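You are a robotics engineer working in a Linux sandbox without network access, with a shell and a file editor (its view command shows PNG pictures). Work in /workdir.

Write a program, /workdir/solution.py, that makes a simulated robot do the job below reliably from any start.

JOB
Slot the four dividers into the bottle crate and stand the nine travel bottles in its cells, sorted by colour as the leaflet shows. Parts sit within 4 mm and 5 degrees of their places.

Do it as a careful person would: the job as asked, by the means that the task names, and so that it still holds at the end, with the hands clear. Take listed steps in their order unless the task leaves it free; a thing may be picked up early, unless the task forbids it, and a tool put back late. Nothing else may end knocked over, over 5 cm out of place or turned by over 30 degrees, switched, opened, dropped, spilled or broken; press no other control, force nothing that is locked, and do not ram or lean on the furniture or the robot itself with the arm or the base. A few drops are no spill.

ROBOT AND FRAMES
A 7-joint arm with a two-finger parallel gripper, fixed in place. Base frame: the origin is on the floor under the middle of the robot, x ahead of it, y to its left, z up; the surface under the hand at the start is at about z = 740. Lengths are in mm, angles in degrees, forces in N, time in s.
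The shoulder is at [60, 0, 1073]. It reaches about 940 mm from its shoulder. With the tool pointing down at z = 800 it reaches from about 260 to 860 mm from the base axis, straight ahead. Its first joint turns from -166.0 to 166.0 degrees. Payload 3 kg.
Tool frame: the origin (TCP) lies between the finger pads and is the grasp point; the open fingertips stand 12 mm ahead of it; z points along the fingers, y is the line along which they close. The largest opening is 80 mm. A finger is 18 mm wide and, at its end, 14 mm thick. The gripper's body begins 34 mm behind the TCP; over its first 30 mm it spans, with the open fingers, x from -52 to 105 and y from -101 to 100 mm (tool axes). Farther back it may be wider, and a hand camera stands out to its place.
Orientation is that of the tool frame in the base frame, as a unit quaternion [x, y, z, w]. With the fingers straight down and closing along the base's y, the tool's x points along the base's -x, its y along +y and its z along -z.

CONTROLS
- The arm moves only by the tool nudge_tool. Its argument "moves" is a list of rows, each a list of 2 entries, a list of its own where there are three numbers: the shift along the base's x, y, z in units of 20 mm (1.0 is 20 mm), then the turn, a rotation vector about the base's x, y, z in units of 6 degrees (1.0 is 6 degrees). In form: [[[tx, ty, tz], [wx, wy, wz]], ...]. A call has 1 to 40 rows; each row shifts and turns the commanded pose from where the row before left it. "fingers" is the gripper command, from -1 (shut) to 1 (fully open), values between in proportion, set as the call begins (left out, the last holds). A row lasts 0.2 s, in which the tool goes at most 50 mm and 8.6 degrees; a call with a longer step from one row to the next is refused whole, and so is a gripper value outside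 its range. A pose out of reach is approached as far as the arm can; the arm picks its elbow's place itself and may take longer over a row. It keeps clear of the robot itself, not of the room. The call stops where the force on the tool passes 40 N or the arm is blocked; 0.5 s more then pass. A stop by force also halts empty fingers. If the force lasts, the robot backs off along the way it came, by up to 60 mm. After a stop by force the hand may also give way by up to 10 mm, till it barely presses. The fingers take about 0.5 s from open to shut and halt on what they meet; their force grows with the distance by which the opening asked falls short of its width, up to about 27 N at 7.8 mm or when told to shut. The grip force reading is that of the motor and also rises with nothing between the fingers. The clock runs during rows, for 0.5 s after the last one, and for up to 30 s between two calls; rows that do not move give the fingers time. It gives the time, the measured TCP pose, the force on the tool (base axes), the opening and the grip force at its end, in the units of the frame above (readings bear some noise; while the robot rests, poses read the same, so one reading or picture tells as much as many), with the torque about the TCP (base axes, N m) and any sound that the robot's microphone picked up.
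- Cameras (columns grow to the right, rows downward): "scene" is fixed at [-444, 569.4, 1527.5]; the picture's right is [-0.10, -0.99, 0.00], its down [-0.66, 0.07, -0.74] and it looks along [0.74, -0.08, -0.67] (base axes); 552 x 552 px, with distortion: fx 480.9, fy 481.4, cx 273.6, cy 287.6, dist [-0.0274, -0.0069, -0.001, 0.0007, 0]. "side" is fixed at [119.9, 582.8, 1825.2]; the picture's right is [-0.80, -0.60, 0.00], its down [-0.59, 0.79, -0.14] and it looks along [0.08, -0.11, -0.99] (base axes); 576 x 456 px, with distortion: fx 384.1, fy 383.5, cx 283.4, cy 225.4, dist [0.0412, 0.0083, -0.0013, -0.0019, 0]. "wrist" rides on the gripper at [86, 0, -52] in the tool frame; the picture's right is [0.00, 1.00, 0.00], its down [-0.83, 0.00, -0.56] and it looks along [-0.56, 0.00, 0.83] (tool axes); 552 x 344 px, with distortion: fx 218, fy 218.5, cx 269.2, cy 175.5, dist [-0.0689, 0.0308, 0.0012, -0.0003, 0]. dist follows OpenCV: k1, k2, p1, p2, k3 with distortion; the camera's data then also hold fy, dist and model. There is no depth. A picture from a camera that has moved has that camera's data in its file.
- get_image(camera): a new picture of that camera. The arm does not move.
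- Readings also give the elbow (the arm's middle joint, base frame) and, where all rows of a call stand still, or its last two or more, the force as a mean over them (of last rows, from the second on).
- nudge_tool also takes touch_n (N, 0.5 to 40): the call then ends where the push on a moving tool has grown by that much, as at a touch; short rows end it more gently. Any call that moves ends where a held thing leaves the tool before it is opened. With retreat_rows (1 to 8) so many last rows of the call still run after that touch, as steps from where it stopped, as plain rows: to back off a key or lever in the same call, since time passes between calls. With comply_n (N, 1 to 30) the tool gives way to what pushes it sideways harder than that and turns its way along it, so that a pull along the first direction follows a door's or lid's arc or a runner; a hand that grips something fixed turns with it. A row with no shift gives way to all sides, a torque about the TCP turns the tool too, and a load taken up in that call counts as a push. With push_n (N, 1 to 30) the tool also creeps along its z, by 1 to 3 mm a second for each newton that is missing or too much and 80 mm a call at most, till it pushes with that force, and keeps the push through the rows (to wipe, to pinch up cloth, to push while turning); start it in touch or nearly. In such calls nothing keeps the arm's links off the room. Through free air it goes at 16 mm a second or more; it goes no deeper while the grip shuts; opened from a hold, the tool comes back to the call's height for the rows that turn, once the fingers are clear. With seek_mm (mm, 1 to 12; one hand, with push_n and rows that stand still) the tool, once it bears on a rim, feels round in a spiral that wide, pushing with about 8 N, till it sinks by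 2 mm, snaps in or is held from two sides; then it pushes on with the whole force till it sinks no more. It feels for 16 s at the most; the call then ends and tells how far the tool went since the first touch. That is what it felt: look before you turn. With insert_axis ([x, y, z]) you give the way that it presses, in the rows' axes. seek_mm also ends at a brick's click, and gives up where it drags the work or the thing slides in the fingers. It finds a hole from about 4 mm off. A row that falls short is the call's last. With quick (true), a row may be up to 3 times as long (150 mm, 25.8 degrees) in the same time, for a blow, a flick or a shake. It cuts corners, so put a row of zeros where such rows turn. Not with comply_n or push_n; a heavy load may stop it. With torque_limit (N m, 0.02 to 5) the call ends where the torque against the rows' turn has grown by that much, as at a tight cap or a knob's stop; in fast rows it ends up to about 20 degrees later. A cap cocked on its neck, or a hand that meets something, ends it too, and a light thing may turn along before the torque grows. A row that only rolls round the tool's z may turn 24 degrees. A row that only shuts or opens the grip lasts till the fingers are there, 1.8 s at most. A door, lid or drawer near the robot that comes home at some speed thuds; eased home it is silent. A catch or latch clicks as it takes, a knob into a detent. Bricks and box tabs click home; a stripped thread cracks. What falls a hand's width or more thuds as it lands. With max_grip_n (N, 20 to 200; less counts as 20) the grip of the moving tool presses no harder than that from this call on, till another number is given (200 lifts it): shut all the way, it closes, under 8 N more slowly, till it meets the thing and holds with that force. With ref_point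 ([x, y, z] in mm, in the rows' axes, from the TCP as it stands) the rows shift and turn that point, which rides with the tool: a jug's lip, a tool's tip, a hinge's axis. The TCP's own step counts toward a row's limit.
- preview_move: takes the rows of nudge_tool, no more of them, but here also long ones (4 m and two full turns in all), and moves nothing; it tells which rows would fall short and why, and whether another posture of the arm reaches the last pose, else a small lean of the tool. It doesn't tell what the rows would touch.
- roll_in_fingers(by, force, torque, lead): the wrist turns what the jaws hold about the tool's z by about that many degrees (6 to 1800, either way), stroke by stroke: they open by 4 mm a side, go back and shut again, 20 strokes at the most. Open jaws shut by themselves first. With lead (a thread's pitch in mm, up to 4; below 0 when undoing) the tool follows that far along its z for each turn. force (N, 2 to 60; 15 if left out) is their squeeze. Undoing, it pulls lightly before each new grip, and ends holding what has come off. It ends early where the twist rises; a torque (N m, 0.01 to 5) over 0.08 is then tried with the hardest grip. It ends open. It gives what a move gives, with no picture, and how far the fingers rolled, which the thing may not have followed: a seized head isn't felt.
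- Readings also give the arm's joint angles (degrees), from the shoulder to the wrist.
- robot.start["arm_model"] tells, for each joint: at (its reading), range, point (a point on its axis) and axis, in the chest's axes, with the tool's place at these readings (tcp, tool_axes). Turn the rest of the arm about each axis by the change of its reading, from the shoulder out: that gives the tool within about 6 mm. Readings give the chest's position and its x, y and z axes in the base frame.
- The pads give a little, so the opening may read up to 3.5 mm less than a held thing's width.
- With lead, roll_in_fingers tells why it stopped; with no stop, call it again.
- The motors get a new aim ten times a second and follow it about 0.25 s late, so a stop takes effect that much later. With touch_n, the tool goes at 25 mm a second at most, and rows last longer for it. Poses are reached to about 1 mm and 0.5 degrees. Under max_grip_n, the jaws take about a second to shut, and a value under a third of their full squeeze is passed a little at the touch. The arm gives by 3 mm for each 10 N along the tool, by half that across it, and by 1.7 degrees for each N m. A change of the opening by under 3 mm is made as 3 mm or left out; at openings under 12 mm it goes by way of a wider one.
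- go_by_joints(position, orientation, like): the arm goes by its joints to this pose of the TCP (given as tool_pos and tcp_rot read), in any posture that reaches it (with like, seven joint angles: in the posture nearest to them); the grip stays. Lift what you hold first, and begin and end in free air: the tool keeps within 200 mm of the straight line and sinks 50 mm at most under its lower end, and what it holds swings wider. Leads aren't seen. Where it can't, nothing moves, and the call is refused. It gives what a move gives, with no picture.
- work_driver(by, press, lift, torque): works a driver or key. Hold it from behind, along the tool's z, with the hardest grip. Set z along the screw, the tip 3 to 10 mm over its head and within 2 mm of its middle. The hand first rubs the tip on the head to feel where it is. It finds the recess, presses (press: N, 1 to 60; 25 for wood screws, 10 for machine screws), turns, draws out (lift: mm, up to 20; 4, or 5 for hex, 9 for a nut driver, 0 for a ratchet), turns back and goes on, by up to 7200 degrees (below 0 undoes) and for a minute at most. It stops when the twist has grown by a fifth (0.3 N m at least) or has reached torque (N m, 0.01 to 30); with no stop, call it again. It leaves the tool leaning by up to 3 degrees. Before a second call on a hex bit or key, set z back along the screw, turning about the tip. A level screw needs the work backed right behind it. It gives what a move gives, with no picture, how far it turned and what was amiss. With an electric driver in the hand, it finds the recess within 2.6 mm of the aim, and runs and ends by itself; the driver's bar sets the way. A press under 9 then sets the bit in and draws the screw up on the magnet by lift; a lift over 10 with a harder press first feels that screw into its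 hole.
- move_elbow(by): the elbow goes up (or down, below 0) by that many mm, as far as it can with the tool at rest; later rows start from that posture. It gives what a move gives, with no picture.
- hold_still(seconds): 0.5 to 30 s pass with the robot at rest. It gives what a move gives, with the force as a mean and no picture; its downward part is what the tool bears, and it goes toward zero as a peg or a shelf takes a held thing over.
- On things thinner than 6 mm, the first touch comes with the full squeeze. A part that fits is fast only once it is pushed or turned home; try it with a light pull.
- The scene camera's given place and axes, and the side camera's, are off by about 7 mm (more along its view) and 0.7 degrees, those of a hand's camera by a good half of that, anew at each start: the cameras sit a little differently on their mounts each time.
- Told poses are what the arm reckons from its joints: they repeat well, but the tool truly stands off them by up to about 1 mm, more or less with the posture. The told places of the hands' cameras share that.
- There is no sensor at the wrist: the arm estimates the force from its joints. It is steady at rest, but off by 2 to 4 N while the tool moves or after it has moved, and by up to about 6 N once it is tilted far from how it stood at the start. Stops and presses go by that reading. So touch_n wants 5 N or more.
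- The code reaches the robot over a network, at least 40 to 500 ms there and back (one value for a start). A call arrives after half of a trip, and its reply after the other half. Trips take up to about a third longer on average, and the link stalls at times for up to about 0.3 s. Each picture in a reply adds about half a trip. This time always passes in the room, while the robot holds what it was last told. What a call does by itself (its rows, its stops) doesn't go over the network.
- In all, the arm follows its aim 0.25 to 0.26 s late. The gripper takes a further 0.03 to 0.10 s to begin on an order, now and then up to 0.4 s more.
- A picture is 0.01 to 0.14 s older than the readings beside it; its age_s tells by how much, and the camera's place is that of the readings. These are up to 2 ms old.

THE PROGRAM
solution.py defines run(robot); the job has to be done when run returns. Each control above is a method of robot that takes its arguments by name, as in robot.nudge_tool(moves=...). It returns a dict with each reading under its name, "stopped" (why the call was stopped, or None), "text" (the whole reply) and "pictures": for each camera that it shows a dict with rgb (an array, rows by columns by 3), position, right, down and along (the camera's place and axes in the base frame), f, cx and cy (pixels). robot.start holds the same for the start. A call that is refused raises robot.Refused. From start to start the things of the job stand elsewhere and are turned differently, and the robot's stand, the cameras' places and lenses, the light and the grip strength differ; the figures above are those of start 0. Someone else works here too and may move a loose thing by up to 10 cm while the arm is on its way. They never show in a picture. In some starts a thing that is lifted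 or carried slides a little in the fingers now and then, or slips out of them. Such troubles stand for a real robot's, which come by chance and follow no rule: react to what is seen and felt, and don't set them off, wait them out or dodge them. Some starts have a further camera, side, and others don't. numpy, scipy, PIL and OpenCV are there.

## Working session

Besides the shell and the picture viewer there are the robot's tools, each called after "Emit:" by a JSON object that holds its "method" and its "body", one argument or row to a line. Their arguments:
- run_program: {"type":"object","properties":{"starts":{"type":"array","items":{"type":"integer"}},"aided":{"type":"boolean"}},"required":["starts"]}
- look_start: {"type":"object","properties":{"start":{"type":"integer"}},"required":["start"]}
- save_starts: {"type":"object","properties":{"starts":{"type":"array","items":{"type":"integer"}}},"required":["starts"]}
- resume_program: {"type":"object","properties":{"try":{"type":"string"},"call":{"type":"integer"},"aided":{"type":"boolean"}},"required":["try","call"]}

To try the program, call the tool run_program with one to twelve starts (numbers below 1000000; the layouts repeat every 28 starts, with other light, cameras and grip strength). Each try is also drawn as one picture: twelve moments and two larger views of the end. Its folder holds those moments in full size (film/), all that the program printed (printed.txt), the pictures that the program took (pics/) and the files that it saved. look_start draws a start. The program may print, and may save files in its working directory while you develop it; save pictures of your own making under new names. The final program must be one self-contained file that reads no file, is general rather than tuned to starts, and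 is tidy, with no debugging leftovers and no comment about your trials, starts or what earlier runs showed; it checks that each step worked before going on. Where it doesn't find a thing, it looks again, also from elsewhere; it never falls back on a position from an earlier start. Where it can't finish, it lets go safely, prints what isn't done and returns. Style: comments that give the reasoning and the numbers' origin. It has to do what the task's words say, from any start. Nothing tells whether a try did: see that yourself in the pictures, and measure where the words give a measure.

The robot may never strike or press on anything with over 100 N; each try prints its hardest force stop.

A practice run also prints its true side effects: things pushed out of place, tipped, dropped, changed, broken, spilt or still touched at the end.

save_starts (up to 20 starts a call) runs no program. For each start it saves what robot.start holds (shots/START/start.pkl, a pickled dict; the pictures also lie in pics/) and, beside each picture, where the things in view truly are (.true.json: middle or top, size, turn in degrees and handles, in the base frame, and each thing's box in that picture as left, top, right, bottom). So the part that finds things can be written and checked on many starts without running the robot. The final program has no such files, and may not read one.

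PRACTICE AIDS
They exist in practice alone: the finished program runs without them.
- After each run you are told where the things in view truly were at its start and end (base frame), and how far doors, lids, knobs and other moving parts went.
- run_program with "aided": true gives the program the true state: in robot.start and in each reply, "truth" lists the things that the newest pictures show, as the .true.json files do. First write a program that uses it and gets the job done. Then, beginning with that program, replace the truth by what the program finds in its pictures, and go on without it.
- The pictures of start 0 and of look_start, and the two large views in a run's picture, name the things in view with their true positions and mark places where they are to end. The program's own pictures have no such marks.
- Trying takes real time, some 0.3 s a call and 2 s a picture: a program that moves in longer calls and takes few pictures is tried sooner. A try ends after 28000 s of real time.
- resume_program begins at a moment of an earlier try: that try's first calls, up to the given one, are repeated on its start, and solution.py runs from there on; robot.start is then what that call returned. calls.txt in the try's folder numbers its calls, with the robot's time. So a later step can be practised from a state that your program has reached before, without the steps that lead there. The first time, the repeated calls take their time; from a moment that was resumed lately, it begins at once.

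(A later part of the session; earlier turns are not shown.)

```bash
cd /workdir; wc -l src/*.py; cat src/00_head.py src/10_geom.py src/20_shapes.py
```

```text
   35 src/00_head.py
   88 src/10_geom.py
  289 src/20_shapes.py
  143 src/30_view.py
  107 src/35_fit.py
  283 src/40_find.py
  145 src/50_arm.py
  318 src/60_plan.py
  166 src/70_world.py
  149 src/75_scout.py
  246 src/80_job.py
 1969 total
"""Slot the four dividers into the bottle crate and stand the nine bottles in its cells.

The program keeps a 3-D model of everything on the table and fits it to pictures of the
wrist camera. It looks again before every grip and after every step, and takes its next
step from what it has seen, so that moved, slipped and fallen things are dealt with in the
same way as those that lie about at the start.

Lengths are in mm, angles in degrees, forces in N. A pose is a 4 x 4 matrix in the base frame.
"""
import copy
import functools
import itertools
from collections import Counter, namedtuple

import cv2
import numpy as np
from scipy import ndimage
from scipy.spatial import ConvexHull
from scipy.spatial.transform import Rotation

# The leaflet: long dividers, short dividers, then one colour of bottle after the other,
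# each in its column, from left to right as seen from the crate's labelled side.
DIVIDERS = ("long", "short")
COLOURS = ("pink", "teal", "orange")
# The places in the order of filling. A finger does not fit between two bottles, so a column's
# middle cell comes last: until then it has room for a finger.
PLACES = [(kind, side) for kind in DIVIDERS for side in (1, -1)] + [(kind, row) for kind in COLOURS for row in (1, -1, 0)]

NOMINAL_TABLE = 740.0   # from the robot's description; measured anew on the crate


class Trouble(Exception):
    """A step did not go as planned; the program looks again and plans anew."""


# ---------------------------------------------------------------------------- poses

X, Y, Z = np.eye(3)


def pose(position=(0, 0, 0), rotation=None):
    result = np.eye(4)
    result[:3, 3] = position
    if rotation is not None:
        result[:3, :3] = rotation
    return result


def shift(x=0.0, y=0.0, z=0.0):
    return pose((x, y, z))


def turn(axis, angle):
    return pose(rotation=Rotation.from_rotvec(np.radians(angle) * np.asarray(axis, float)).as_matrix())


def upright(x, y, z, yaw):
    return shift(x, y, z) @ turn(Z, yaw)


def inverse(frame):
    return pose(-frame[:3, 3] @ frame[:3, :3], frame[:3, :3].T)


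def apply(frame, points):
    return np.asarray(points, float) @ frame[:3, :3].T + frame[:3, 3]


def rotation_vector(frame):
    return Rotation.from_matrix(frame[:3, :3]).as_rotvec(degrees=True)


def step_pose(step):
    """The pose for six numbers: a shift and a rotation vector."""
    return pose(step[:3], Rotation.from_rotvec(step[3:], degrees=True).as_matrix())


def step_between(start, end):
    """Shift and rotation vector from one pose to another, in the base's axes."""
    return np.r_[end[:3, 3] - start[:3, 3], rotation_vector(end @ inverse(start))]


def stepped(start, step):
    """The pose that is reached by such a step."""
    return shift(*(start[:3, 3] + step[:3])) @ step_pose(np.r_[0, 0, 0, step[3:]]) @ pose(rotation=start[:3, :3])


def gap_between(start, end):
    """Distance and angle between two poses."""
    step = step_between(start, end)
    return np.linalg.norm(step[:3]), np.linalg.norm(step[3:])


def heading(vector):
    return np.degrees(np.arctan2(vector[1], vector[0]))


def wrap(angle, period=360.0):
    return (angle + period / 2) % period - period / 2


def tilt_of(frame):
    """Angle between a frame's z and the vertical."""
    return np.degrees(np.arccos(np.clip(frame[2, 2], -1, 1)))


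def unit(vectors):
    return vectors / np.maximum(np.linalg.norm(vectors, axis=-1, keepdims=True), 1e-9)


def lattice(*axes):
    """All combinations of the given values, one in each row."""
    return np.stack(np.meshgrid(*axes, indexing="ij"), -1).reshape(-1, len(axes)).astype(float)


def pointing_down(position, yaw, lean=0.0):
    """A tool pose with the fingers down and the camera looking toward the heading `yaw`.

    At a lean of 34 the camera looks straight down; at 0 the fingers do.
    """
    return upright(*position, yaw) @ turn(Y, 180 + lean)


# ---------------------------------------------------------------------------- shapes

class Convex:
    """A convex solid, given by its corners."""

    def __init__(self, corners):
        self.corners = np.asarray(corners, float)
        planes = np.unique(ConvexHull(self.corners).equations.round(5), axis=0)
        self.normals, self.offsets = planes[:, :3], planes[:, 3]
        self.centre = self.corners.mean(0)
        self.radius = np.linalg.norm(self.corners - self.centre, axis=1).max()

    def distance(self, points):
        """Below 0 inside; outside never more than the true distance."""
        return (points @ self.normals.T + self.offsets).max(-1)

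    def hides(self, eye, points, margin):
        """Whether the solid, grown by `margin`, lies between the eye and each point."""
        start = self.normals @ eye + self.offsets - margin
        rate = (points - eye) @ self.normals.T
        crossing = -start / np.where(np.abs(rate) < 1e-9, 1e-9, rate)
        enter = np.where(rate < 0, crossing, 0).max(-1)
        leave = np.where(rate >= 0, crossing, 1).min(-1)
        return enter < leave

    def surface(self, spacing):
        """Points on all edges and faces, at most `spacing` apart."""
        points = []
        for a, b, c in self.corners[ConvexHull(self.corners).simplices]:
            n = int(max(np.linalg.norm(b - a), np.linalg.norm(c - a), np.linalg.norm(c - b)) / spacing) + 1
            weights = lattice(range(n + 1), range(n + 1)) / n
            points.append(a + weights[weights.sum(1) < 1.001] @ np.array([b - a, c - a]))
        points = np.vstack([self.corners] + points)
        return points[np.unique((points / (0.7 * spacing)).round(), axis=0, return_index=True)[1]]


@functools.lru_cache(maxsize=256)
def skin_of(parts):
    """Points on the surface of some convex parts, closer together on the small ones."""
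    return np.vstack([part.surface(np.clip(part.radius / 7, 4, 25)) for part in parts])


def box(xs, ys, zs):
    return Convex(lattice(xs, ys, zs))


def both(half):
    return (-half, half)


def outline_of(corners, eye, spacing):
    """Points along a convex solid's outline as seen from the eye, and their directions.

    The directions run so that the solid lies on their right in a picture.
    """
    along = unit(corners.mean(0) - eye)
    right = unit(np.cross(along, [0.31, 0.57, 0.76]))
    seen = (corners - eye) @ np.c_[right, np.cross(along, right), along]
    flat = (seen[:, :2] / np.maximum(seen[:, 2:], 1.0)).astype(np.float32)
    ring = corners[cv2.convexHull(1000 * flat, returnPoints=False).ravel()]
    return along_line(np.vstack([ring, ring[:1]]), spacing)


def along_line(line, spacing):
    """Evenly spaced points on a polyline, and its direction at each."""
    line = np.asarray(line, float)
    pieces = np.diff(line, axis=0)
    ends = np.r_[0, np.cumsum(np.linalg.norm(pieces, axis=1))]
    count = max(1, round(ends[-1] / spacing))
    at = (np.arange(count) + 0.5) * ends[-1] / count
    piece = np.clip(np.searchsorted(ends, at) - 1, 0, len(pieces) - 1)
    directions = unit(pieces[piece])
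    return line[piece] + (at - ends[piece])[:, None] * directions, directions


class Thing:
    """Something in the room: convex parts in a frame of its own, and that frame's pose.

    `edges` gives what a camera at `eye` (in the thing's frame) should see of it, as a list of
    (points, directions, colour class on the right of the direction or None).
    """

    parts = ()
    colour = None
    HAZE = 0.0      # by how much glare may make its outline seem to swell or shrink

    def __init__(self, frame):
        self.frame = frame

    @property
    def position(self):
        return self.frame[:3, 3]

    @property
    def stands(self):
        return tilt_of(self.frame) < 8

    @property
    def skin(self):
        return apply(self.frame, skin_of(self.parts))

    def at(self, frame):
        """A copy in another pose."""
        twin = copy.copy(self)
        twin.frame = frame
        return twin

    def distance(self, points):
        local = apply(inverse(self.frame), points)
        return np.min([part.distance(local) for part in self.parts], axis=0)

    def hides(self, eye, points, margin=0.0):
        back = inverse(self.frame)
        eye, points = apply(back, eye), apply(back, points)
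        hidden = np.zeros(len(points), bool)
        rays = unit(points - eye)
        for part in self.parts:
            near = np.linalg.norm(np.cross(rays, part.centre - eye), axis=1) < part.radius + 2 * abs(margin)
            if near.any():
                hidden[near] |= part.hides(eye, points[near], margin)
        return hidden

    def edges(self, eye, spacing):
        return [(*outline_of(self.parts[0].corners, eye, spacing), self.colour)]


class Table:
    """As much of the table top as was seen."""

    def __init__(self, points):
        self.height = NOMINAL_TABLE
        self.low, self.high = points[:, :2].min(0), points[:, :2].max(0)
        ring = points[ConvexHull(points[:, :2]).vertices, :2]
        self.outline = Convex([(x, y, z) for x, y in ring for z in both(1e4)])

    def inset(self, points):
        """How far inside the table's edge points lie, given by x and y."""
        return -self.outline.distance(np.c_[points[:, :2], np.zeros(len(points))])


class Board(Thing):
    """A parts board; its frame lies in the middle of its underside."""

    HALF, HEIGHT = 128.0, 8.0
    parts = (box(both(HALF), both(HALF), (0, HEIGHT)),)
    colour = "board"


class Leaflet(Thing):
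    """The leaflet's stand; its frame lies in the middle of the sheet's foot, y to the back."""

    HALF, RUN, HEIGHT = 210.0, 150.0, 265.0
    SHEET = np.array([(-HALF, 0, 0), (HALF, 0, 0), (HALF, RUN, HEIGHT), (-HALF, RUN, HEIGHT)])
    parts = (Convex(np.vstack([SHEET, lattice(both(HALF + 3), (-5, 188), [0])])),)     # with its base plate
    colour = "neutral"

    def edges(self, eye, spacing):
        return [(*outline_of(self.SHEET, eye, 2 * spacing), self.colour)]


class Crate(Thing):
    """The crate; its frame lies in the middle of its underside, with the label toward -y.

    All sizes were measured in pictures. The grooves lie half a pitch to either side of the
    middle, and the cells a whole pitch apart.
    """

    HALF_X, HALF_Y, HEIGHT, WALL, FLOOR = 100.8, 69.3, 54.0, 10.8, 9.0
    PITCH_X, PITCH_Y, GROOVE_WIDTH = 61.0, 40.0, 4.4
    OUTSIDE = box(both(HALF_X), both(HALF_Y), (0, HEIGHT))
    parts = (box((HALF_X - WALL, HALF_X), both(HALF_Y), (0, HEIGHT)),
             box((-HALF_X, WALL - HALF_X), both(HALF_Y), (0, HEIGHT)),
             box(both(HALF_X), (HALF_Y - WALL, HALF_Y), (0, HEIGHT)),
             box(both(HALF_X), (-HALF_Y, WALL - HALF_Y), (0, HEIGHT)),
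             box(both(HALF_X), both(HALF_Y), (0, FLOOR)))
    colour = "wood"

    def edges(self, eye, spacing):
        points, directions = outline_of(self.OUTSIDE.corners, eye, spacing)
        # Contact shadows blur the foot, so only the rim and the upright corners count.
        result = [(points[points[:, 2] > 8], directions[points[:, 2] > 8], self.colour)]
        walls = ((0, self.HALF_X, self.HALF_Y, self.PITCH_Y), (90, self.HALF_Y, self.HALF_X, self.PITCH_X))
        for (angle, out, side, pitch), back in itertools.product(walls, (0, 180)):
            wall = shift(z=self.HEIGHT) @ turn(Z, angle + back)
            face, end = out - self.WALL, side - self.WALL - 2
            near, far = (pitch - self.GROOVE_WIDTH) / 2, (pitch + self.GROOVE_WIDTH) / 2
            lines = [[(face, a, 0), (face, b, 0)] for a, b in ((-end, -far - 2), (2 - near, near - 2), (far + 2, end))]
            if apply(inverse(wall), eye)[0] > out + 15:
                lines.append([(out, 2 - side, 0), (out, side - 2, 0)])
            result += [(*along_line(apply(wall, line), spacing), None) for line in lines]
        return result

    def place(self, kind, index):
        """The pose in which a part belongs; see PLACES."""
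        if kind == "long":
            return self.frame @ shift(0, index * self.PITCH_Y / 2, self.FLOOR + Divider.HEIGHT)
        if kind == "short":
            return self.frame @ upright(index * self.PITCH_X / 2, 0, self.FLOOR + Divider.HEIGHT, 90)
        column = COLOURS.index(kind) - 1
        return self.frame @ shift(column * self.PITCH_X, index * self.PITCH_Y, self.FLOOR + Bottle.HALF)


class Divider(Thing):
    """A divider; its frame lies in the middle of its upper edge, x along it and z up."""

    HEIGHT, THICKNESS, CHAMFER = 70.0, 3.0, 2.0
    LENGTHS = {"long": 188.0, "short": 125.0}
    colour = "neutral"

    def __init__(self, frame, kind):
        super().__init__(frame)
        self.kind, self.half = kind, self.LENGTHS[kind] / 2
        self.name = kind + " divider"
        self.foot = lattice(both(self.half), [0], [-self.HEIGHT])
        ends = lattice(both(self.half), both(self.THICKNESS / 2), (self.CHAMFER - self.HEIGHT, -self.CHAMFER))
        rims = lattice(both(self.half - self.CHAMFER), both(self.THICKNESS / 2), (-self.HEIGHT, 0))
        self.parts = (Convex(np.vstack([ends, rims])),)


def oblong(scale, z, count=32):
    """A ring round a bottle: a superellipse of 52 x 30 mm, shrunk by `scale`."""
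    angle = np.arange(count) * 2 * np.pi / count
    x, y = np.cos(angle), np.sin(angle)
    size = scale / (np.abs(x) ** 2.7 + np.abs(y) ** 2.7) ** (1 / 2.7)
    return np.c_[26 * x * size, 15 * y * size, np.full(count, z)]


class Bottle(Thing):
    """A bottle; its frame lies in its middle, x along its width and z toward the cap."""

    HALF, WIDTH, THICKNESS, SHOULDER = 66.5, 52.0, 30.0, 42.7
    PROFILE = ((0.83, -HALF), (0.975, 4 - HALF), (0.975, SHOULDER), (0.945, 58.5), (0.87, 66.2))   # as seen
    HAZE = 0.8
    LABEL = (19.3, 11.5, -47.0, 27.0)    # x and y of its upright edges, its foot and its top
    SKIN = np.vstack([oblong(*ring) for ring in PROFILE])
    foot = lattice(both(20), [0], [-HALF])
    parts = (Convex(np.vstack([oblong(*ring, 16) for ring in ((1, -HALF), (1, HALF - 10), (0.9, HALF))])),)

    def __init__(self, frame, colour):
        super().__init__(frame)
        self.kind = self.colour = colour
        self.name = f"{colour} bottle"

    def edges(self, eye, spacing):
        points, directions = outline_of(self.SKIN, eye, spacing)
        body, cap = points[:, 2] < self.SHOULDER - 2, points[:, 2] > self.SHOULDER + 2
        result = [(points[cap], directions[cap], "neutral")]
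        if self.colour == "orange":     # the others have no label that is paler than their body
            half, depth, foot, top = self.LABEL
            body &= (np.abs(points[:, 0]) > half + 1) | (points[:, 2] < foot - 3) | (points[:, 2] > top + 3)
            for x, y in lattice(both(half), both(depth)):
                if unit(eye[:2] - (x, y)) @ unit(np.array([x / 3, y])) > 0.1:
                    result.append((*along_line([(x, y, foot), (x, y, top)][::1 if x * y > 0 else -1], spacing), self.colour))
        result.append((points[body], directions[body], self.colour))
        for ring, colour in ((self.PROFILE[2], self.colour), (self.PROFILE[-1], None)):
            ring = oblong(*ring)
            points, directions = along_line(np.vstack([ring, ring[:1]]), 0.7 * spacing)
            facing = np.sum(np.cross(directions, Z) * unit(eye - points), axis=1) > 0.2
            if colour or eye[2] > self.HALF + 15:
                result.append((points[facing], directions[facing], colour))
        return result


@functools.lru_cache(maxsize=None)
def finger_parts(opening):
    inner = opening / 2
    tip = lattice(both(9), (inner, inner + 14), (-7, 12))
    root = np.vstack([lattice(both(9), (inner + 7, inner + 15), [-7]),
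                      lattice(both(10.5), (inner + 12, inner + 27), (-34, -22))])
    return tuple(Convex(corners * [1, side, 1]) for corners in (tip, root) for side in (-1, 1))


class Hand(Thing):
    """The gripper in the tool frame, as described and as measured in side views."""

    HOUSING = box(both(21), both(101), (-112, -34))
    REST = (box((-53, -21), both(22), (-84, -44)),       # the box on the housing's back
            box((74, 108), both(16), (-82, -42)),        # the camera
            box((21, 80), both(8), (-100, -64)),         # its bracket
            box(both(45), both(45), (-260, -100)),       # the wrist
            box(both(45), (-90, -45), (-152, -108)))     # its handle

    def __init__(self, frame, opening, whole=True):
        """Unless `whole`, only the parts that the wrist camera can see."""
        super().__init__(frame)
        self.fingers = finger_parts(round(opening))
        self.parts = self.fingers + (self.HOUSING,) + (self.REST if whole else ())
```

```bash
cd /workdir; cat src/50_arm.py src/60_plan.py
```

```text
# ---------------------------------------------------------------------------- the arm

class Kinematics:
    """The arm's joints as the robot describes them, to plan for reach and for room round the links."""

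    WRIST_BACK = 207.0      # from the TCP back along the tool to the level of the wrist's joints
    LINK_RADIUS = 65.0
    SLACK = 5.0
    STRETCHED = 38.0        # the elbow is straight at 27 degrees, where the arm loses control of its reach

    def __init__(self, start):
        model = start["arm_model"]
        chest = pose(start["chest position"], np.transpose(start["chest axes"]))
        self.rest = np.array(model["at"])
        self.points = apply(chest, model["point"])
        self.axes = unit(np.array(model["axis"]) @ chest[:3, :3].T)
        self.tool = chest @ pose(model["tcp"], np.transpose(model["tool_axes"]))
        self.shoulder = self.points[0]
        self.low, self.high = (np.array(model["range"]) + [10, -10]).T
        self.low[3], self.high[3] = self.STRETCHED, self.high[3] + 3

    def chain(self, joints):
        """The tool's pose, and each joint's point and axis."""
        turns = np.tile(np.eye(4), (len(joints), 1, 1))
        turns[:, :3, :3] = Rotation.from_rotvec(self.axes * (joints - self.rest)[:, None], degrees=True).as_matrix()
        turns[:, :3, 3] = self.points - np.einsum("nij,nj->ni", turns[:, :3, :3], self.points)
        frames = np.array(list(itertools.accumulate(turns, np.matmul)))
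        points = np.einsum("nij,nj->ni", frames[:, :3, :3], self.points) + frames[:, :3, 3]
        return frames[-1] @ self.tool, points, np.einsum("nij,nj->ni", frames[:, :3, :3], self.axes)

    def solve(self, target, joints=None, slack=0.0):
        """Joint angles for a tool pose with the elbow up, near the given ones; None if out of reach.

        The joints stay well off their limits, or by `slack` degrees less.
        """
        back = target[:3, 3] - self.WRIST_BACK * target[:3, 2] - self.shoulder
        if np.linalg.norm(back) > 820:   # upper arm, forearm and wrist in one line
            return None
        if joints is None:
            azimuth = heading(back)
            middle = (self.low[6] + self.high[6]) / 2
            joints = np.array([azimuth, 20, 0, 100, 0, 60, middle + wrap(azimuth + 90 - heading(target[:3, 1]) - middle)])
        scale = np.array([1, 1, 1, 4, 4, 4])
        upright_elbow = np.diag([0, 0, 0.01, 0, 0, 0, 0])
        for _ in range(25):
            tool, points, axes = self.chain(joints)
            error = scale * step_between(tool, target)
            if np.linalg.norm(error) < 0.3:
                return joints
            rates = scale * np.c_[np.radians(np.cross(axes, tool[:3, 3] - points)), axes]
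            step = np.linalg.solve(rates @ rates.T + 0.1 * np.eye(7) + upright_elbow, rates @ error - upright_elbow @ joints)
            joints = np.clip(joints + step / max(1, np.abs(step).max() / 25), self.low - slack, self.high + slack)
        return None

    def links(self, joints):
        """Centres of balls that hold the forearm and the wrist."""
        _, points, axes = self.chain(joints)
        return np.vstack([np.linspace(points[3], points[4], 6), points[5] + np.outer((-50, 50), axes[5])])

    def drawn_in(self, frame, height, radius):
        """The pose raised to a height, its wrist no farther from the shoulder than `radius`."""
        out = (frame[:3, 3] - self.WRIST_BACK * frame[:3, 2] - self.shoulder)[:2]
        wanted = np.clip(np.linalg.norm(out), 300, radius)
        return shift(*(wanted * unit(out) - out), height - frame[2, 3]) @ frame


class Arm:
    """Moves the tool and keeps the last readings."""

    ROW_SHIFT, ROW_TURN, ROWS = 45.0, 8.0, 40    # within a call's limits
    TOUCH = 8.0                                  # twice the error of the force reading

    def __init__(self, robot):
        self.robot, self.model = robot, Kinematics(robot.start)
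        self.holding = False
        self.take(robot.start)
        self.aim = self.tool     # rows count from the commanded pose, which no reply tells

    def take(self, reply):
        self.tool = pose(reply["tool_pos"], Rotation.from_quat(reply["tcp_rot"]).as_matrix())
        self.joints = np.array(reply["joint angles"])
        self.opening, self.force = reply["finger_gap"], np.array(reply["wrist_force"])
        self.stopped = reply["stopped"]

    def finish(self, reply, target):
        """Tells whether the tool has got to the target."""
        self.take(reply)
        distance, angle = gap_between(self.tool, target)
        arrived = not self.stopped and distance < 4 and angle < 2
        self.aim = target if arrived else self.tool
        if self.holding and self.opening < 1:
            self.holding = False
            raise Trouble("the part slipped out of the fingers")
        return arrived

    def attempt(self, *targets, pace=1.0, **options):
        """Go in straight lines through the targets; tells whether the tool got there."""
        rows, last = [], self.aim
        for target in targets:
            step = step_between(last, target)
            count = int(max(np.linalg.norm(step[:3]) / self.ROW_SHIFT, np.linalg.norm(step[3:]) / self.ROW_TURN) / pace) + 1
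            rows += [[(step[:3] / count / 20).tolist(), (step[3:] / count / 6).tolist()]] * count
            last = target
        for first in range(0, len(rows), self.ROWS):
            reply = self.robot.nudge_tool(moves=rows[first:first + self.ROWS], **options)
            if reply["stopped"]:
                break
        return self.finish(reply, last)

    def move(self, *targets, **options):
        if not self.attempt(*targets, **options):
            raise Trouble(self.stopped or "the arm fell short")

    def feel(self, *targets):
        """Go slowly and stop at a touch; tells whether the tool got there."""
        return self.attempt(*targets, touch_n=self.TOUCH)

    def settle(self, target):
        """Come to a pose always from the same side, so that the joints' friction leaves the same error."""
        sideways = unit(np.cross(Z, target[:3, 3]))
        self.move(stepped(target, np.r_[3 * sideways + 8 * Z, -1.5 * Z]), target, pace=0.2)

    def travel(self, target):
        """Swing round to a pose in free air. Going by joints keeps the elbow up and the wrist unwound."""
        goal = self.model.solve(target, slack=self.model.SLACK)
        if goal is None:
            raise Trouble("a pose is out of reach")
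        legs = int(abs(goal[0] - self.joints[0] + goal[2] - self.joints[2]) / 50) + 1   # a long arc is refused
        for joints in np.linspace(self.joints, goal, legs + 1)[1:]:
            frame = target if np.allclose(joints, goal) else self.model.chain(joints)[0]
            quaternion = Rotation.from_matrix(frame[:3, :3]).as_quat()
            reply = self.robot.go_by_joints(position=frame[:3, 3].tolist(), orientation=quaternion.tolist(),
                                            like=joints.tolist())
            if not self.finish(reply, frame):
                raise Trouble(self.stopped or "the arm fell short")

    def set_fingers(self, opening):
        self.holding = False
        self.attempt(self.aim, self.aim, self.aim, fingers=float(np.clip(opening / 40 - 1, -1, 1)))

    def grip(self):
        self.set_fingers(0)
        self.holding = self.opening > 1


# ---------------------------------------------------------------------------- planning a move

CARRY = 320.0        # the TCP's height over the table on the way: a held bottle then clears standing ones by 50 mm
FAR = 760.0          # how far from the shoulder the wrist can be at that height
BACK_OFF = 60.0      # the fingers come and go along their own axis for this far
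STEEPEST = 52.0      # a tool that leans more brings the arm's wrist down to the table
RELEASE = 6.0        # by this much the fingers open wider than a part to let it go
DEPTH = 22.0         # a part reaches this far past the TCP: 12 mm short of the housing, and safe if it slides

# The tool's pose in a part's frame as the fingers close (`frame`) and once they hold it (`held`).
Grip = namedtuple("Grip", "cost frame held width")
# A pose for a part, and how little it is liked. `place` names it if it is one of PLACES.
Goal = namedtuple("Goal", "cost frame place")
Move = namedtuple("Move", "cost part grip opening goal")


@functools.lru_cache(maxsize=None)
def divider_grips(kind):
    """Grips on the upper edge, best where the camera just sees the near end, 79 mm from the TCP.

    The others serve where a divider stands at the end of the arm's reach: off its middle, with
    the tool leaning along it or even a little across it.
    """
    divider, grips = Divider(np.eye(4), kind), []
    for side, along, lean, depth in itertools.product((0, 180), (0, 25, -25, 45, -45, 65, -65), (0, 10, -10, 20, -20), (DEPTH, 10)):
        x = max(0.0, divider.half - 79) + along
        spot = turn(Z, side) @ shift(x=-x, z=-depth)
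        held = spot @ turn(Y, 180 + lean)
        if abs(x) < divider.half - 15 and Hand(held, 20).distance(divider.skin).min() > 5:
            cost = abs(along) / 15 + abs(lean) / 5 + (DEPTH - depth) / 4
            grips += [Grip(cost + abs(skew), spot @ turn(X, skew) @ turn(Y, 180 + lean), held, Divider.THICKNESS)
                      for skew in (0, 3, -3, 6, -6, 9, -9, 12, -12)]
    return grips


@functools.lru_cache(maxsize=None)
def bottle_grips():
    """Grips across either side, from over the cap to square on, in which the housing clears the bottle."""
    bottle, grips = Bottle(np.eye(4), None), []
    leans = (0, 15, -15, 30, -30, 45, -45, 60, -60, 75, -75, 90, -90, 110, -110, 130, -130)
    for roll, lean, depth, back in itertools.product((0, 90, 180, 270), leans, (12, DEPTH, 45, 66, 95), (0, 5)):
        width = Bottle.WIDTH if roll % 180 else Bottle.THICKNESS
        frame = shift(z=Bottle.HALF - depth) @ turn(Z, roll) @ turn(Y, 180 + lean) @ shift(z=-back)
        # The pads should lie well on the bottle, best on its flat sides, and its weight should not twist it in them.
        lever = abs(np.sin(np.radians(lean)) * (Bottle.HALF - depth))
        cost = (depth < DEPTH) + back / 8 + lever / 50 + (roll % 180 > 0) / 4
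        if Hand(frame, width + 8).distance(bottle.skin).min() > 3:
            grips.append(Grip(cost, frame, frame, width))
    return grips


def grips_for(part):
    """All grips on a part. A fallen bottle may also be taken askew: it turns square in the closing fingers."""
    if isinstance(part, Divider):
        return divider_grips(part.kind)
    twists = (0,) if part.stands else (0, 12, -12, 24, -24)
    return [grip._replace(cost=grip.cost + abs(twist) / 12, frame=turn(Z, twist) @ grip.frame)
            for twist in twists for grip in bottle_grips()]


def tool_lean(frame):
    return 180 - tilt_of(frame)


def poses_along(path):
    """Poses close together on straight lines through the given ones."""
    yield path[0]
    for start, end in zip(path, path[1:]):
        distance, angle = gap_between(start, end)
        count = int(max(distance / 20, angle / 10)) + 1
        yield from (stepped(start, step_between(start, end) * (index + 1) / count) for index in range(count))


class Room:
    """What the hand, the arm and a held part have to keep clear of.

    A plan leaves margins that a `tight` room gives away when it is checked after a closer look.
    """

    AMPLE = 25.0

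    def __init__(self, model, table, things, tight=False):
        self.model, self.table, self.things = model, table, things
        self.margin, self.slack = (0.5, model.SLACK) if tight else (2.5, 0.0)
        self.skins = [thing.skin for thing in things]
        self.boxes = np.array([(skin.min(0) - self.AMPLE, skin.max(0) + self.AMPLE) for skin in self.skins])
        self.is_ground = np.array([isinstance(thing, Board) for thing in things] + [True])

    def gaps(self, body):
        """The body's distance from each thing, up to AMPLE, and last from the table."""
        points = body.skin
        low, high = points.min(0), points.max(0)
        gaps = np.r_[np.full(len(self.things), self.AMPLE), low[2] - self.table.height]
        for index in np.flatnonzero(np.all((self.boxes[:, 0] < high) & (self.boxes[:, 1] > low), axis=1)):
            skin, (start, end) = self.skins[index], self.boxes[index]
            own = points[np.all((points > start) & (points < end), axis=1)]
            other = skin[np.all((skin > low - self.AMPLE) & (skin < high + self.AMPLE), axis=1)]
            gaps[index] = min(self.things[index].distance(own).min(initial=self.AMPLE),
                              body.distance(other).min(initial=self.AMPLE))
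        return gaps

    def clears(self, body, path, least):
        """Whether the body keeps the given distances all along a path."""
        return all(np.all(self.gaps(body.at(frame)) >= least) for frame in poses_along(path))

    def over(self, frame):
        return self.model.drawn_in(frame, self.table.height + CARRY, FAR)

    def empty_way(self, tool):
        """The way out from a grip with open fingers; the way in is the same."""
        clear = tool @ shift(z=-BACK_OFF)
        return [tool, clear, self.over(clear)]

    def laden_way(self, tool):
        """The way up with a part, straight up for more than a divider's height; the way down is the same."""
        return [tool, shift(z=90) @ tool, self.over(tool)]

    def reaches(self, way):
        """Whether the arm can come down the way with room for its links."""
        joints = None
        for frame in reversed(way):
            joints = self.model.solve(frame, joints, self.slack)
            if joints is None:
                return False
            balls = self.model.links(joints)
            gaps = [thing.distance(balls).min() for thing in self.things] + [balls[:, 2].min() - self.table.height]
            if min(gaps) < self.model.LINK_RADIUS - self.slack:
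                return False
        return True

    def admits(self, part, tool, opening, extra=0.0):
        """Whether the part can be taken from its pose, or left in it, by the tool in that pose."""
        least = np.where(self.is_ground, min(2.0, self.margin), self.margin + extra)
        hand = Hand(tool, opening)
        empty, laden = self.empty_way(tool), self.laden_way(tool)
        if np.any(self.gaps(hand) < least) or not (self.reaches(empty) and self.reaches(laden)):
            return False
        # A part may touch things where it rests; it only must not come closer to them.
        carried = [frame @ inverse(tool) @ part.frame for frame in laden]
        return (self.clears(hand, empty, least) and self.clears(hand, laden, least)
                and self.clears(part, carried, np.minimum(least, self.gaps(part) - 1.5)))

    def can_leave(self, part, grip, goal):
        """Whether a part that is held in this way can be left at the goal."""
        tool, there = goal.frame @ grip.held, part.at(goal.frame)
        return (tool_lean(tool) < STEEPEST + self.slack and self.gaps(there).min() > -2
                and self.admits(there, tool, grip.width + RELEASE))

    def allows(self, move):
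        return (self.admits(move.part, move.part.frame @ move.grip.frame, move.opening)
                and self.can_leave(move.part, move.grip, move.goal))

    def shortcut(self, part, grip, start, end):
        """A low way with a held part between two tool poses, so that it would not fall far; None if there is none."""
        for height in (45, 90):
            ends = [self.model.solve(shift(z=height) @ tool, slack=self.slack) for tool in (start, end)]
            if all(joints is not None for joints in ends):
                steps = int(np.abs(ends[1] - ends[0]).max() / 8) + 2
                way = [self.model.chain(joints)[0] for joints in np.linspace(*ends, steps)]
                if (self.clears(Hand(start, grip.width), way, 12) and self.reaches(way)
                        and self.clears(part, [frame @ inverse(grip.held) for frame in way], 12)):
                    return way
        return None

    def free_spots(self, near, count=12):
        """Spots on the bare table with room round them, in easy reach and near a point, as (cost, x, y, azimuth)."""
        spots = lattice(*(np.arange(low, high, 20.0) for low, high in zip(self.table.low, self.table.high)))
        room = self.table.inset(spots)
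        for thing, skin in zip(self.things, self.skins):
            outline = cv2.convexHull(skin[:, :2].astype(np.float32))
            extra = 20 * isinstance(thing, Board)    # a board is no hindrance to the hand
            gap = np.array([-cv2.pointPolygonTest(outline, tuple(spot), True) for spot in spots])
            room = np.minimum(room, np.where(gap > 35, gap + extra, gap))
        out = spots - self.model.shoulder[:2]
        costs = np.abs(np.linalg.norm(out, axis=1) - 540) / 120 + np.linalg.norm(spots - near[:2], axis=1) / 200
        costs = np.where(room > 45, costs - np.minimum(room, 120) / 30, np.inf)
        chosen = []
        while len(chosen) < count and np.isfinite(costs.min()):
            best = costs.argmin()
            chosen.append((costs[best], *spots[best], heading(out[best])))
            costs[np.linalg.norm(spots - spots[best], axis=1) < 55] = np.inf
        return chosen

    def standing_goals(self, spots):
        height = self.table.height + Bottle.HALF + 1.5
        return [Goal(cost, upright(x, y, height, azimuth + yaw), None)
                for cost, x, y, azimuth in spots for yaw in range(0, 360, 45)]

    def lying_goals(self, spots):
        """Poses on a side or an edge, best with the cap toward the robot, where a leaning tool can take it."""
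        goals = []
        for (cost, x, y, azimuth), yaw, roll in itertools.product(spots, range(-120, 121, 30), range(0, 360, 90)):
            height = self.table.height + (Bottle.THICKNESS if roll % 180 else Bottle.WIDTH) / 2 + 1.5
            frame = upright(x, y, height, azimuth + yaw) @ turn(Y, -90) @ turn(Z, roll)
            ends = apply(frame, lattice([0], [0], both(Bottle.HALF)))
            if self.table.inset(ends).min() > 25 and self.gaps(Bottle(frame, None))[:-1].min() > 6:
                goals.append(Goal(cost + abs(yaw) / 90, frame, None))
        return goals

    def opening_for(self, part, grip):
        """How wide the fingers can come down round the part, with what cost. Wide is better, and so is room beside them."""
        tool = part.frame @ grip.frame
        span = 2 * np.abs(apply(inverse(tool), part.skin)[:, 1]).max() if isinstance(part, Bottle) else grip.width
        for cost, (spare, extra) in enumerate(((18, 4.5), (9, 0))):
            if self.admits(part, tool, span + spare, extra):
                return cost, span + spare
        return np.inf, None

    def plan(self, part, grips, goals, then=None, effort=3000):
        """The best move of the part to one of the goals; None if so many checks find none.

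        `then`, if given, tells for a goal whether the job can go on from there.
        """
        grips = [grip for grip in grips if tool_lean(part.frame @ grip.frame) < STEEPEST]
        if not grips or not goals:
            return None
        first = np.array([tool_lean(part.frame @ grip.frame) for grip in grips])
        last = np.degrees(np.arccos(np.clip(-np.array([grip.held[:3, 2] for grip in grips])
                                            @ np.array([goal.frame[2, :3] for goal in goals]).T, -1, 1)))
        costs = np.add.outer([grip.cost for grip in grips] + (first / 40) ** 2, [goal.cost for goal in goals])
        costs = np.where(last < STEEPEST, costs + (last / 40) ** 2, np.inf)
        openings = {}
        while effort > 0 and np.isfinite(costs.min()):
            i, j = np.unravel_index(costs.argmin(), costs.shape)
            if i not in openings:
                extra, openings[i] = self.opening_for(part, grips[i])
                costs[i] += extra
            elif not self.can_leave(part, grips[i], goals[j]):
                costs[i, j], effort = np.inf, effort - 1
            elif then and not then(goals[j]):
                costs[:, j], effort = np.inf, effort - 100
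            else:
                return Move(costs[i, j], part, grips[i], openings[i], goals[j])
        return None


class Planner:
    """Chooses the next move."""

    def __init__(self, model, world):
        self.model, self.world = model, world
        self.failures = Counter()   # by part and grip, so that another grip is tried next
        self.parked = set()         # bottles that were stood on a free spot

    def room(self, *but, tight=False):
        return Room(self.model, self.world.table, self.world.things(*but), tight)

    def grips_on(self, part):
        return [grip._replace(cost=grip.cost + 4 * self.failures[part, grip.frame.tobytes()]) for grip in grips_for(part)]

    def place_goals(self, place):
        """A part may go in either way round.

        Where no finger fits between a bottle and its neighbours, it is let go with the fingertips over
        their caps. Its foot is then inside the cell, below the crate's rim.
        """
        drops = (0.5,) if place[0] in DIVIDERS else (1.5, 8, 14, 20, 24, 28, 32, 36, 39)
        frame = self.world.crate.place(*place)
        return [Goal(drop / 15, shift(z=drop) @ frame @ turn(Z, yaw), place) for drop in drops for yaw in (0, 180)]

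    def plan_aside(self, bottle, ignored=()):
        """Stand a bottle on a free spot or, if the tool cannot lean that far for it, lay it down better."""
        room, grips = self.room(bottle, *ignored), self.grips_on(bottle)
        spots = (self.room() if bottle.stands else self.room(bottle)).free_spots(bottle.position)
        standing = room.standing_goals(spots)
        return room.plan(bottle, grips, standing) or room.plan(
            bottle, grips, room.lying_goals(spots),
            then=lambda goal: room.plan(bottle.at(goal.frame), bottle_grips(), standing, effort=200))

    def plan_toward(self, part, place, ignored=()):
        """A move that takes the part to the place or, for a bottle, is a step on the way there."""
        move = None
        if place[0] == part.kind and part.stands:
            move = self.room(part, *ignored).plan(part, self.grips_on(part), self.place_goals(place))
        if not move and isinstance(part, Bottle) and part not in self.parked:
            move = self.plan_aside(part, ignored)
            return move and move._replace(cost=move.cost + 100)
        return move

    def plan_past(self, part, place, movable):
        """A move that takes away one of the movable bottles that are in the part's way."""
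        movable = [bottle for bottle in movable if bottle is not part]
        move = movable and self.plan_toward(part, place, movable)
        for bottle in movable if move else ():
            if not self.room(part, *(other for other in movable if other is not bottle)).allows(move):
                aside = self.plan_aside(bottle)
                if aside:
                    return aside
        return None

    def choose(self, place):
        """The next move toward filling the place; None if there is none."""
        world = self.world
        loose = [part for part in world.loose if isinstance(part, Bottle)]
        placed = [part for part in world.placed.values() if isinstance(part, Bottle)]
        # The housing reaches 101 mm to the sides: a fallen bottle nearer to the crate is best fetched before that fills.
        urgent = [bottle for bottle in loose if not bottle.stands and world.crate.distance(bottle.skin).min() < 110]
        wanted = [part for part in world.loose if part.kind == place[0]]
        for parts in (urgent, [part for part in wanted if part.stands], [part for part in wanted if not part.stands]):
            moves = list(filter(None, (self.plan_toward(part, place) for part in parts)))
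            if moves:
                return min(moves, key=lambda move: move.cost)
            for movable, part in itertools.product((loose, loose + placed), parts):
                move = self.plan_past(part, place, movable)
                if move:
                    return move
        return None

    def goal_for_held(self, place):
        """Where the held part can go, as it now lies in the fingers: the place, if any, or else a free spot."""
        part, room = self.world.held, self.room(tight=True)
        goals = self.place_goals(place) if place and place[0] == part.kind else []
        if isinstance(part, Bottle):
            spots = room.free_spots(part.position)
            goals += room.standing_goals(spots) + room.lying_goals(spots)
        return next((goal for goal in goals if room.can_leave(part, self.world.grip, goal)), None)
```

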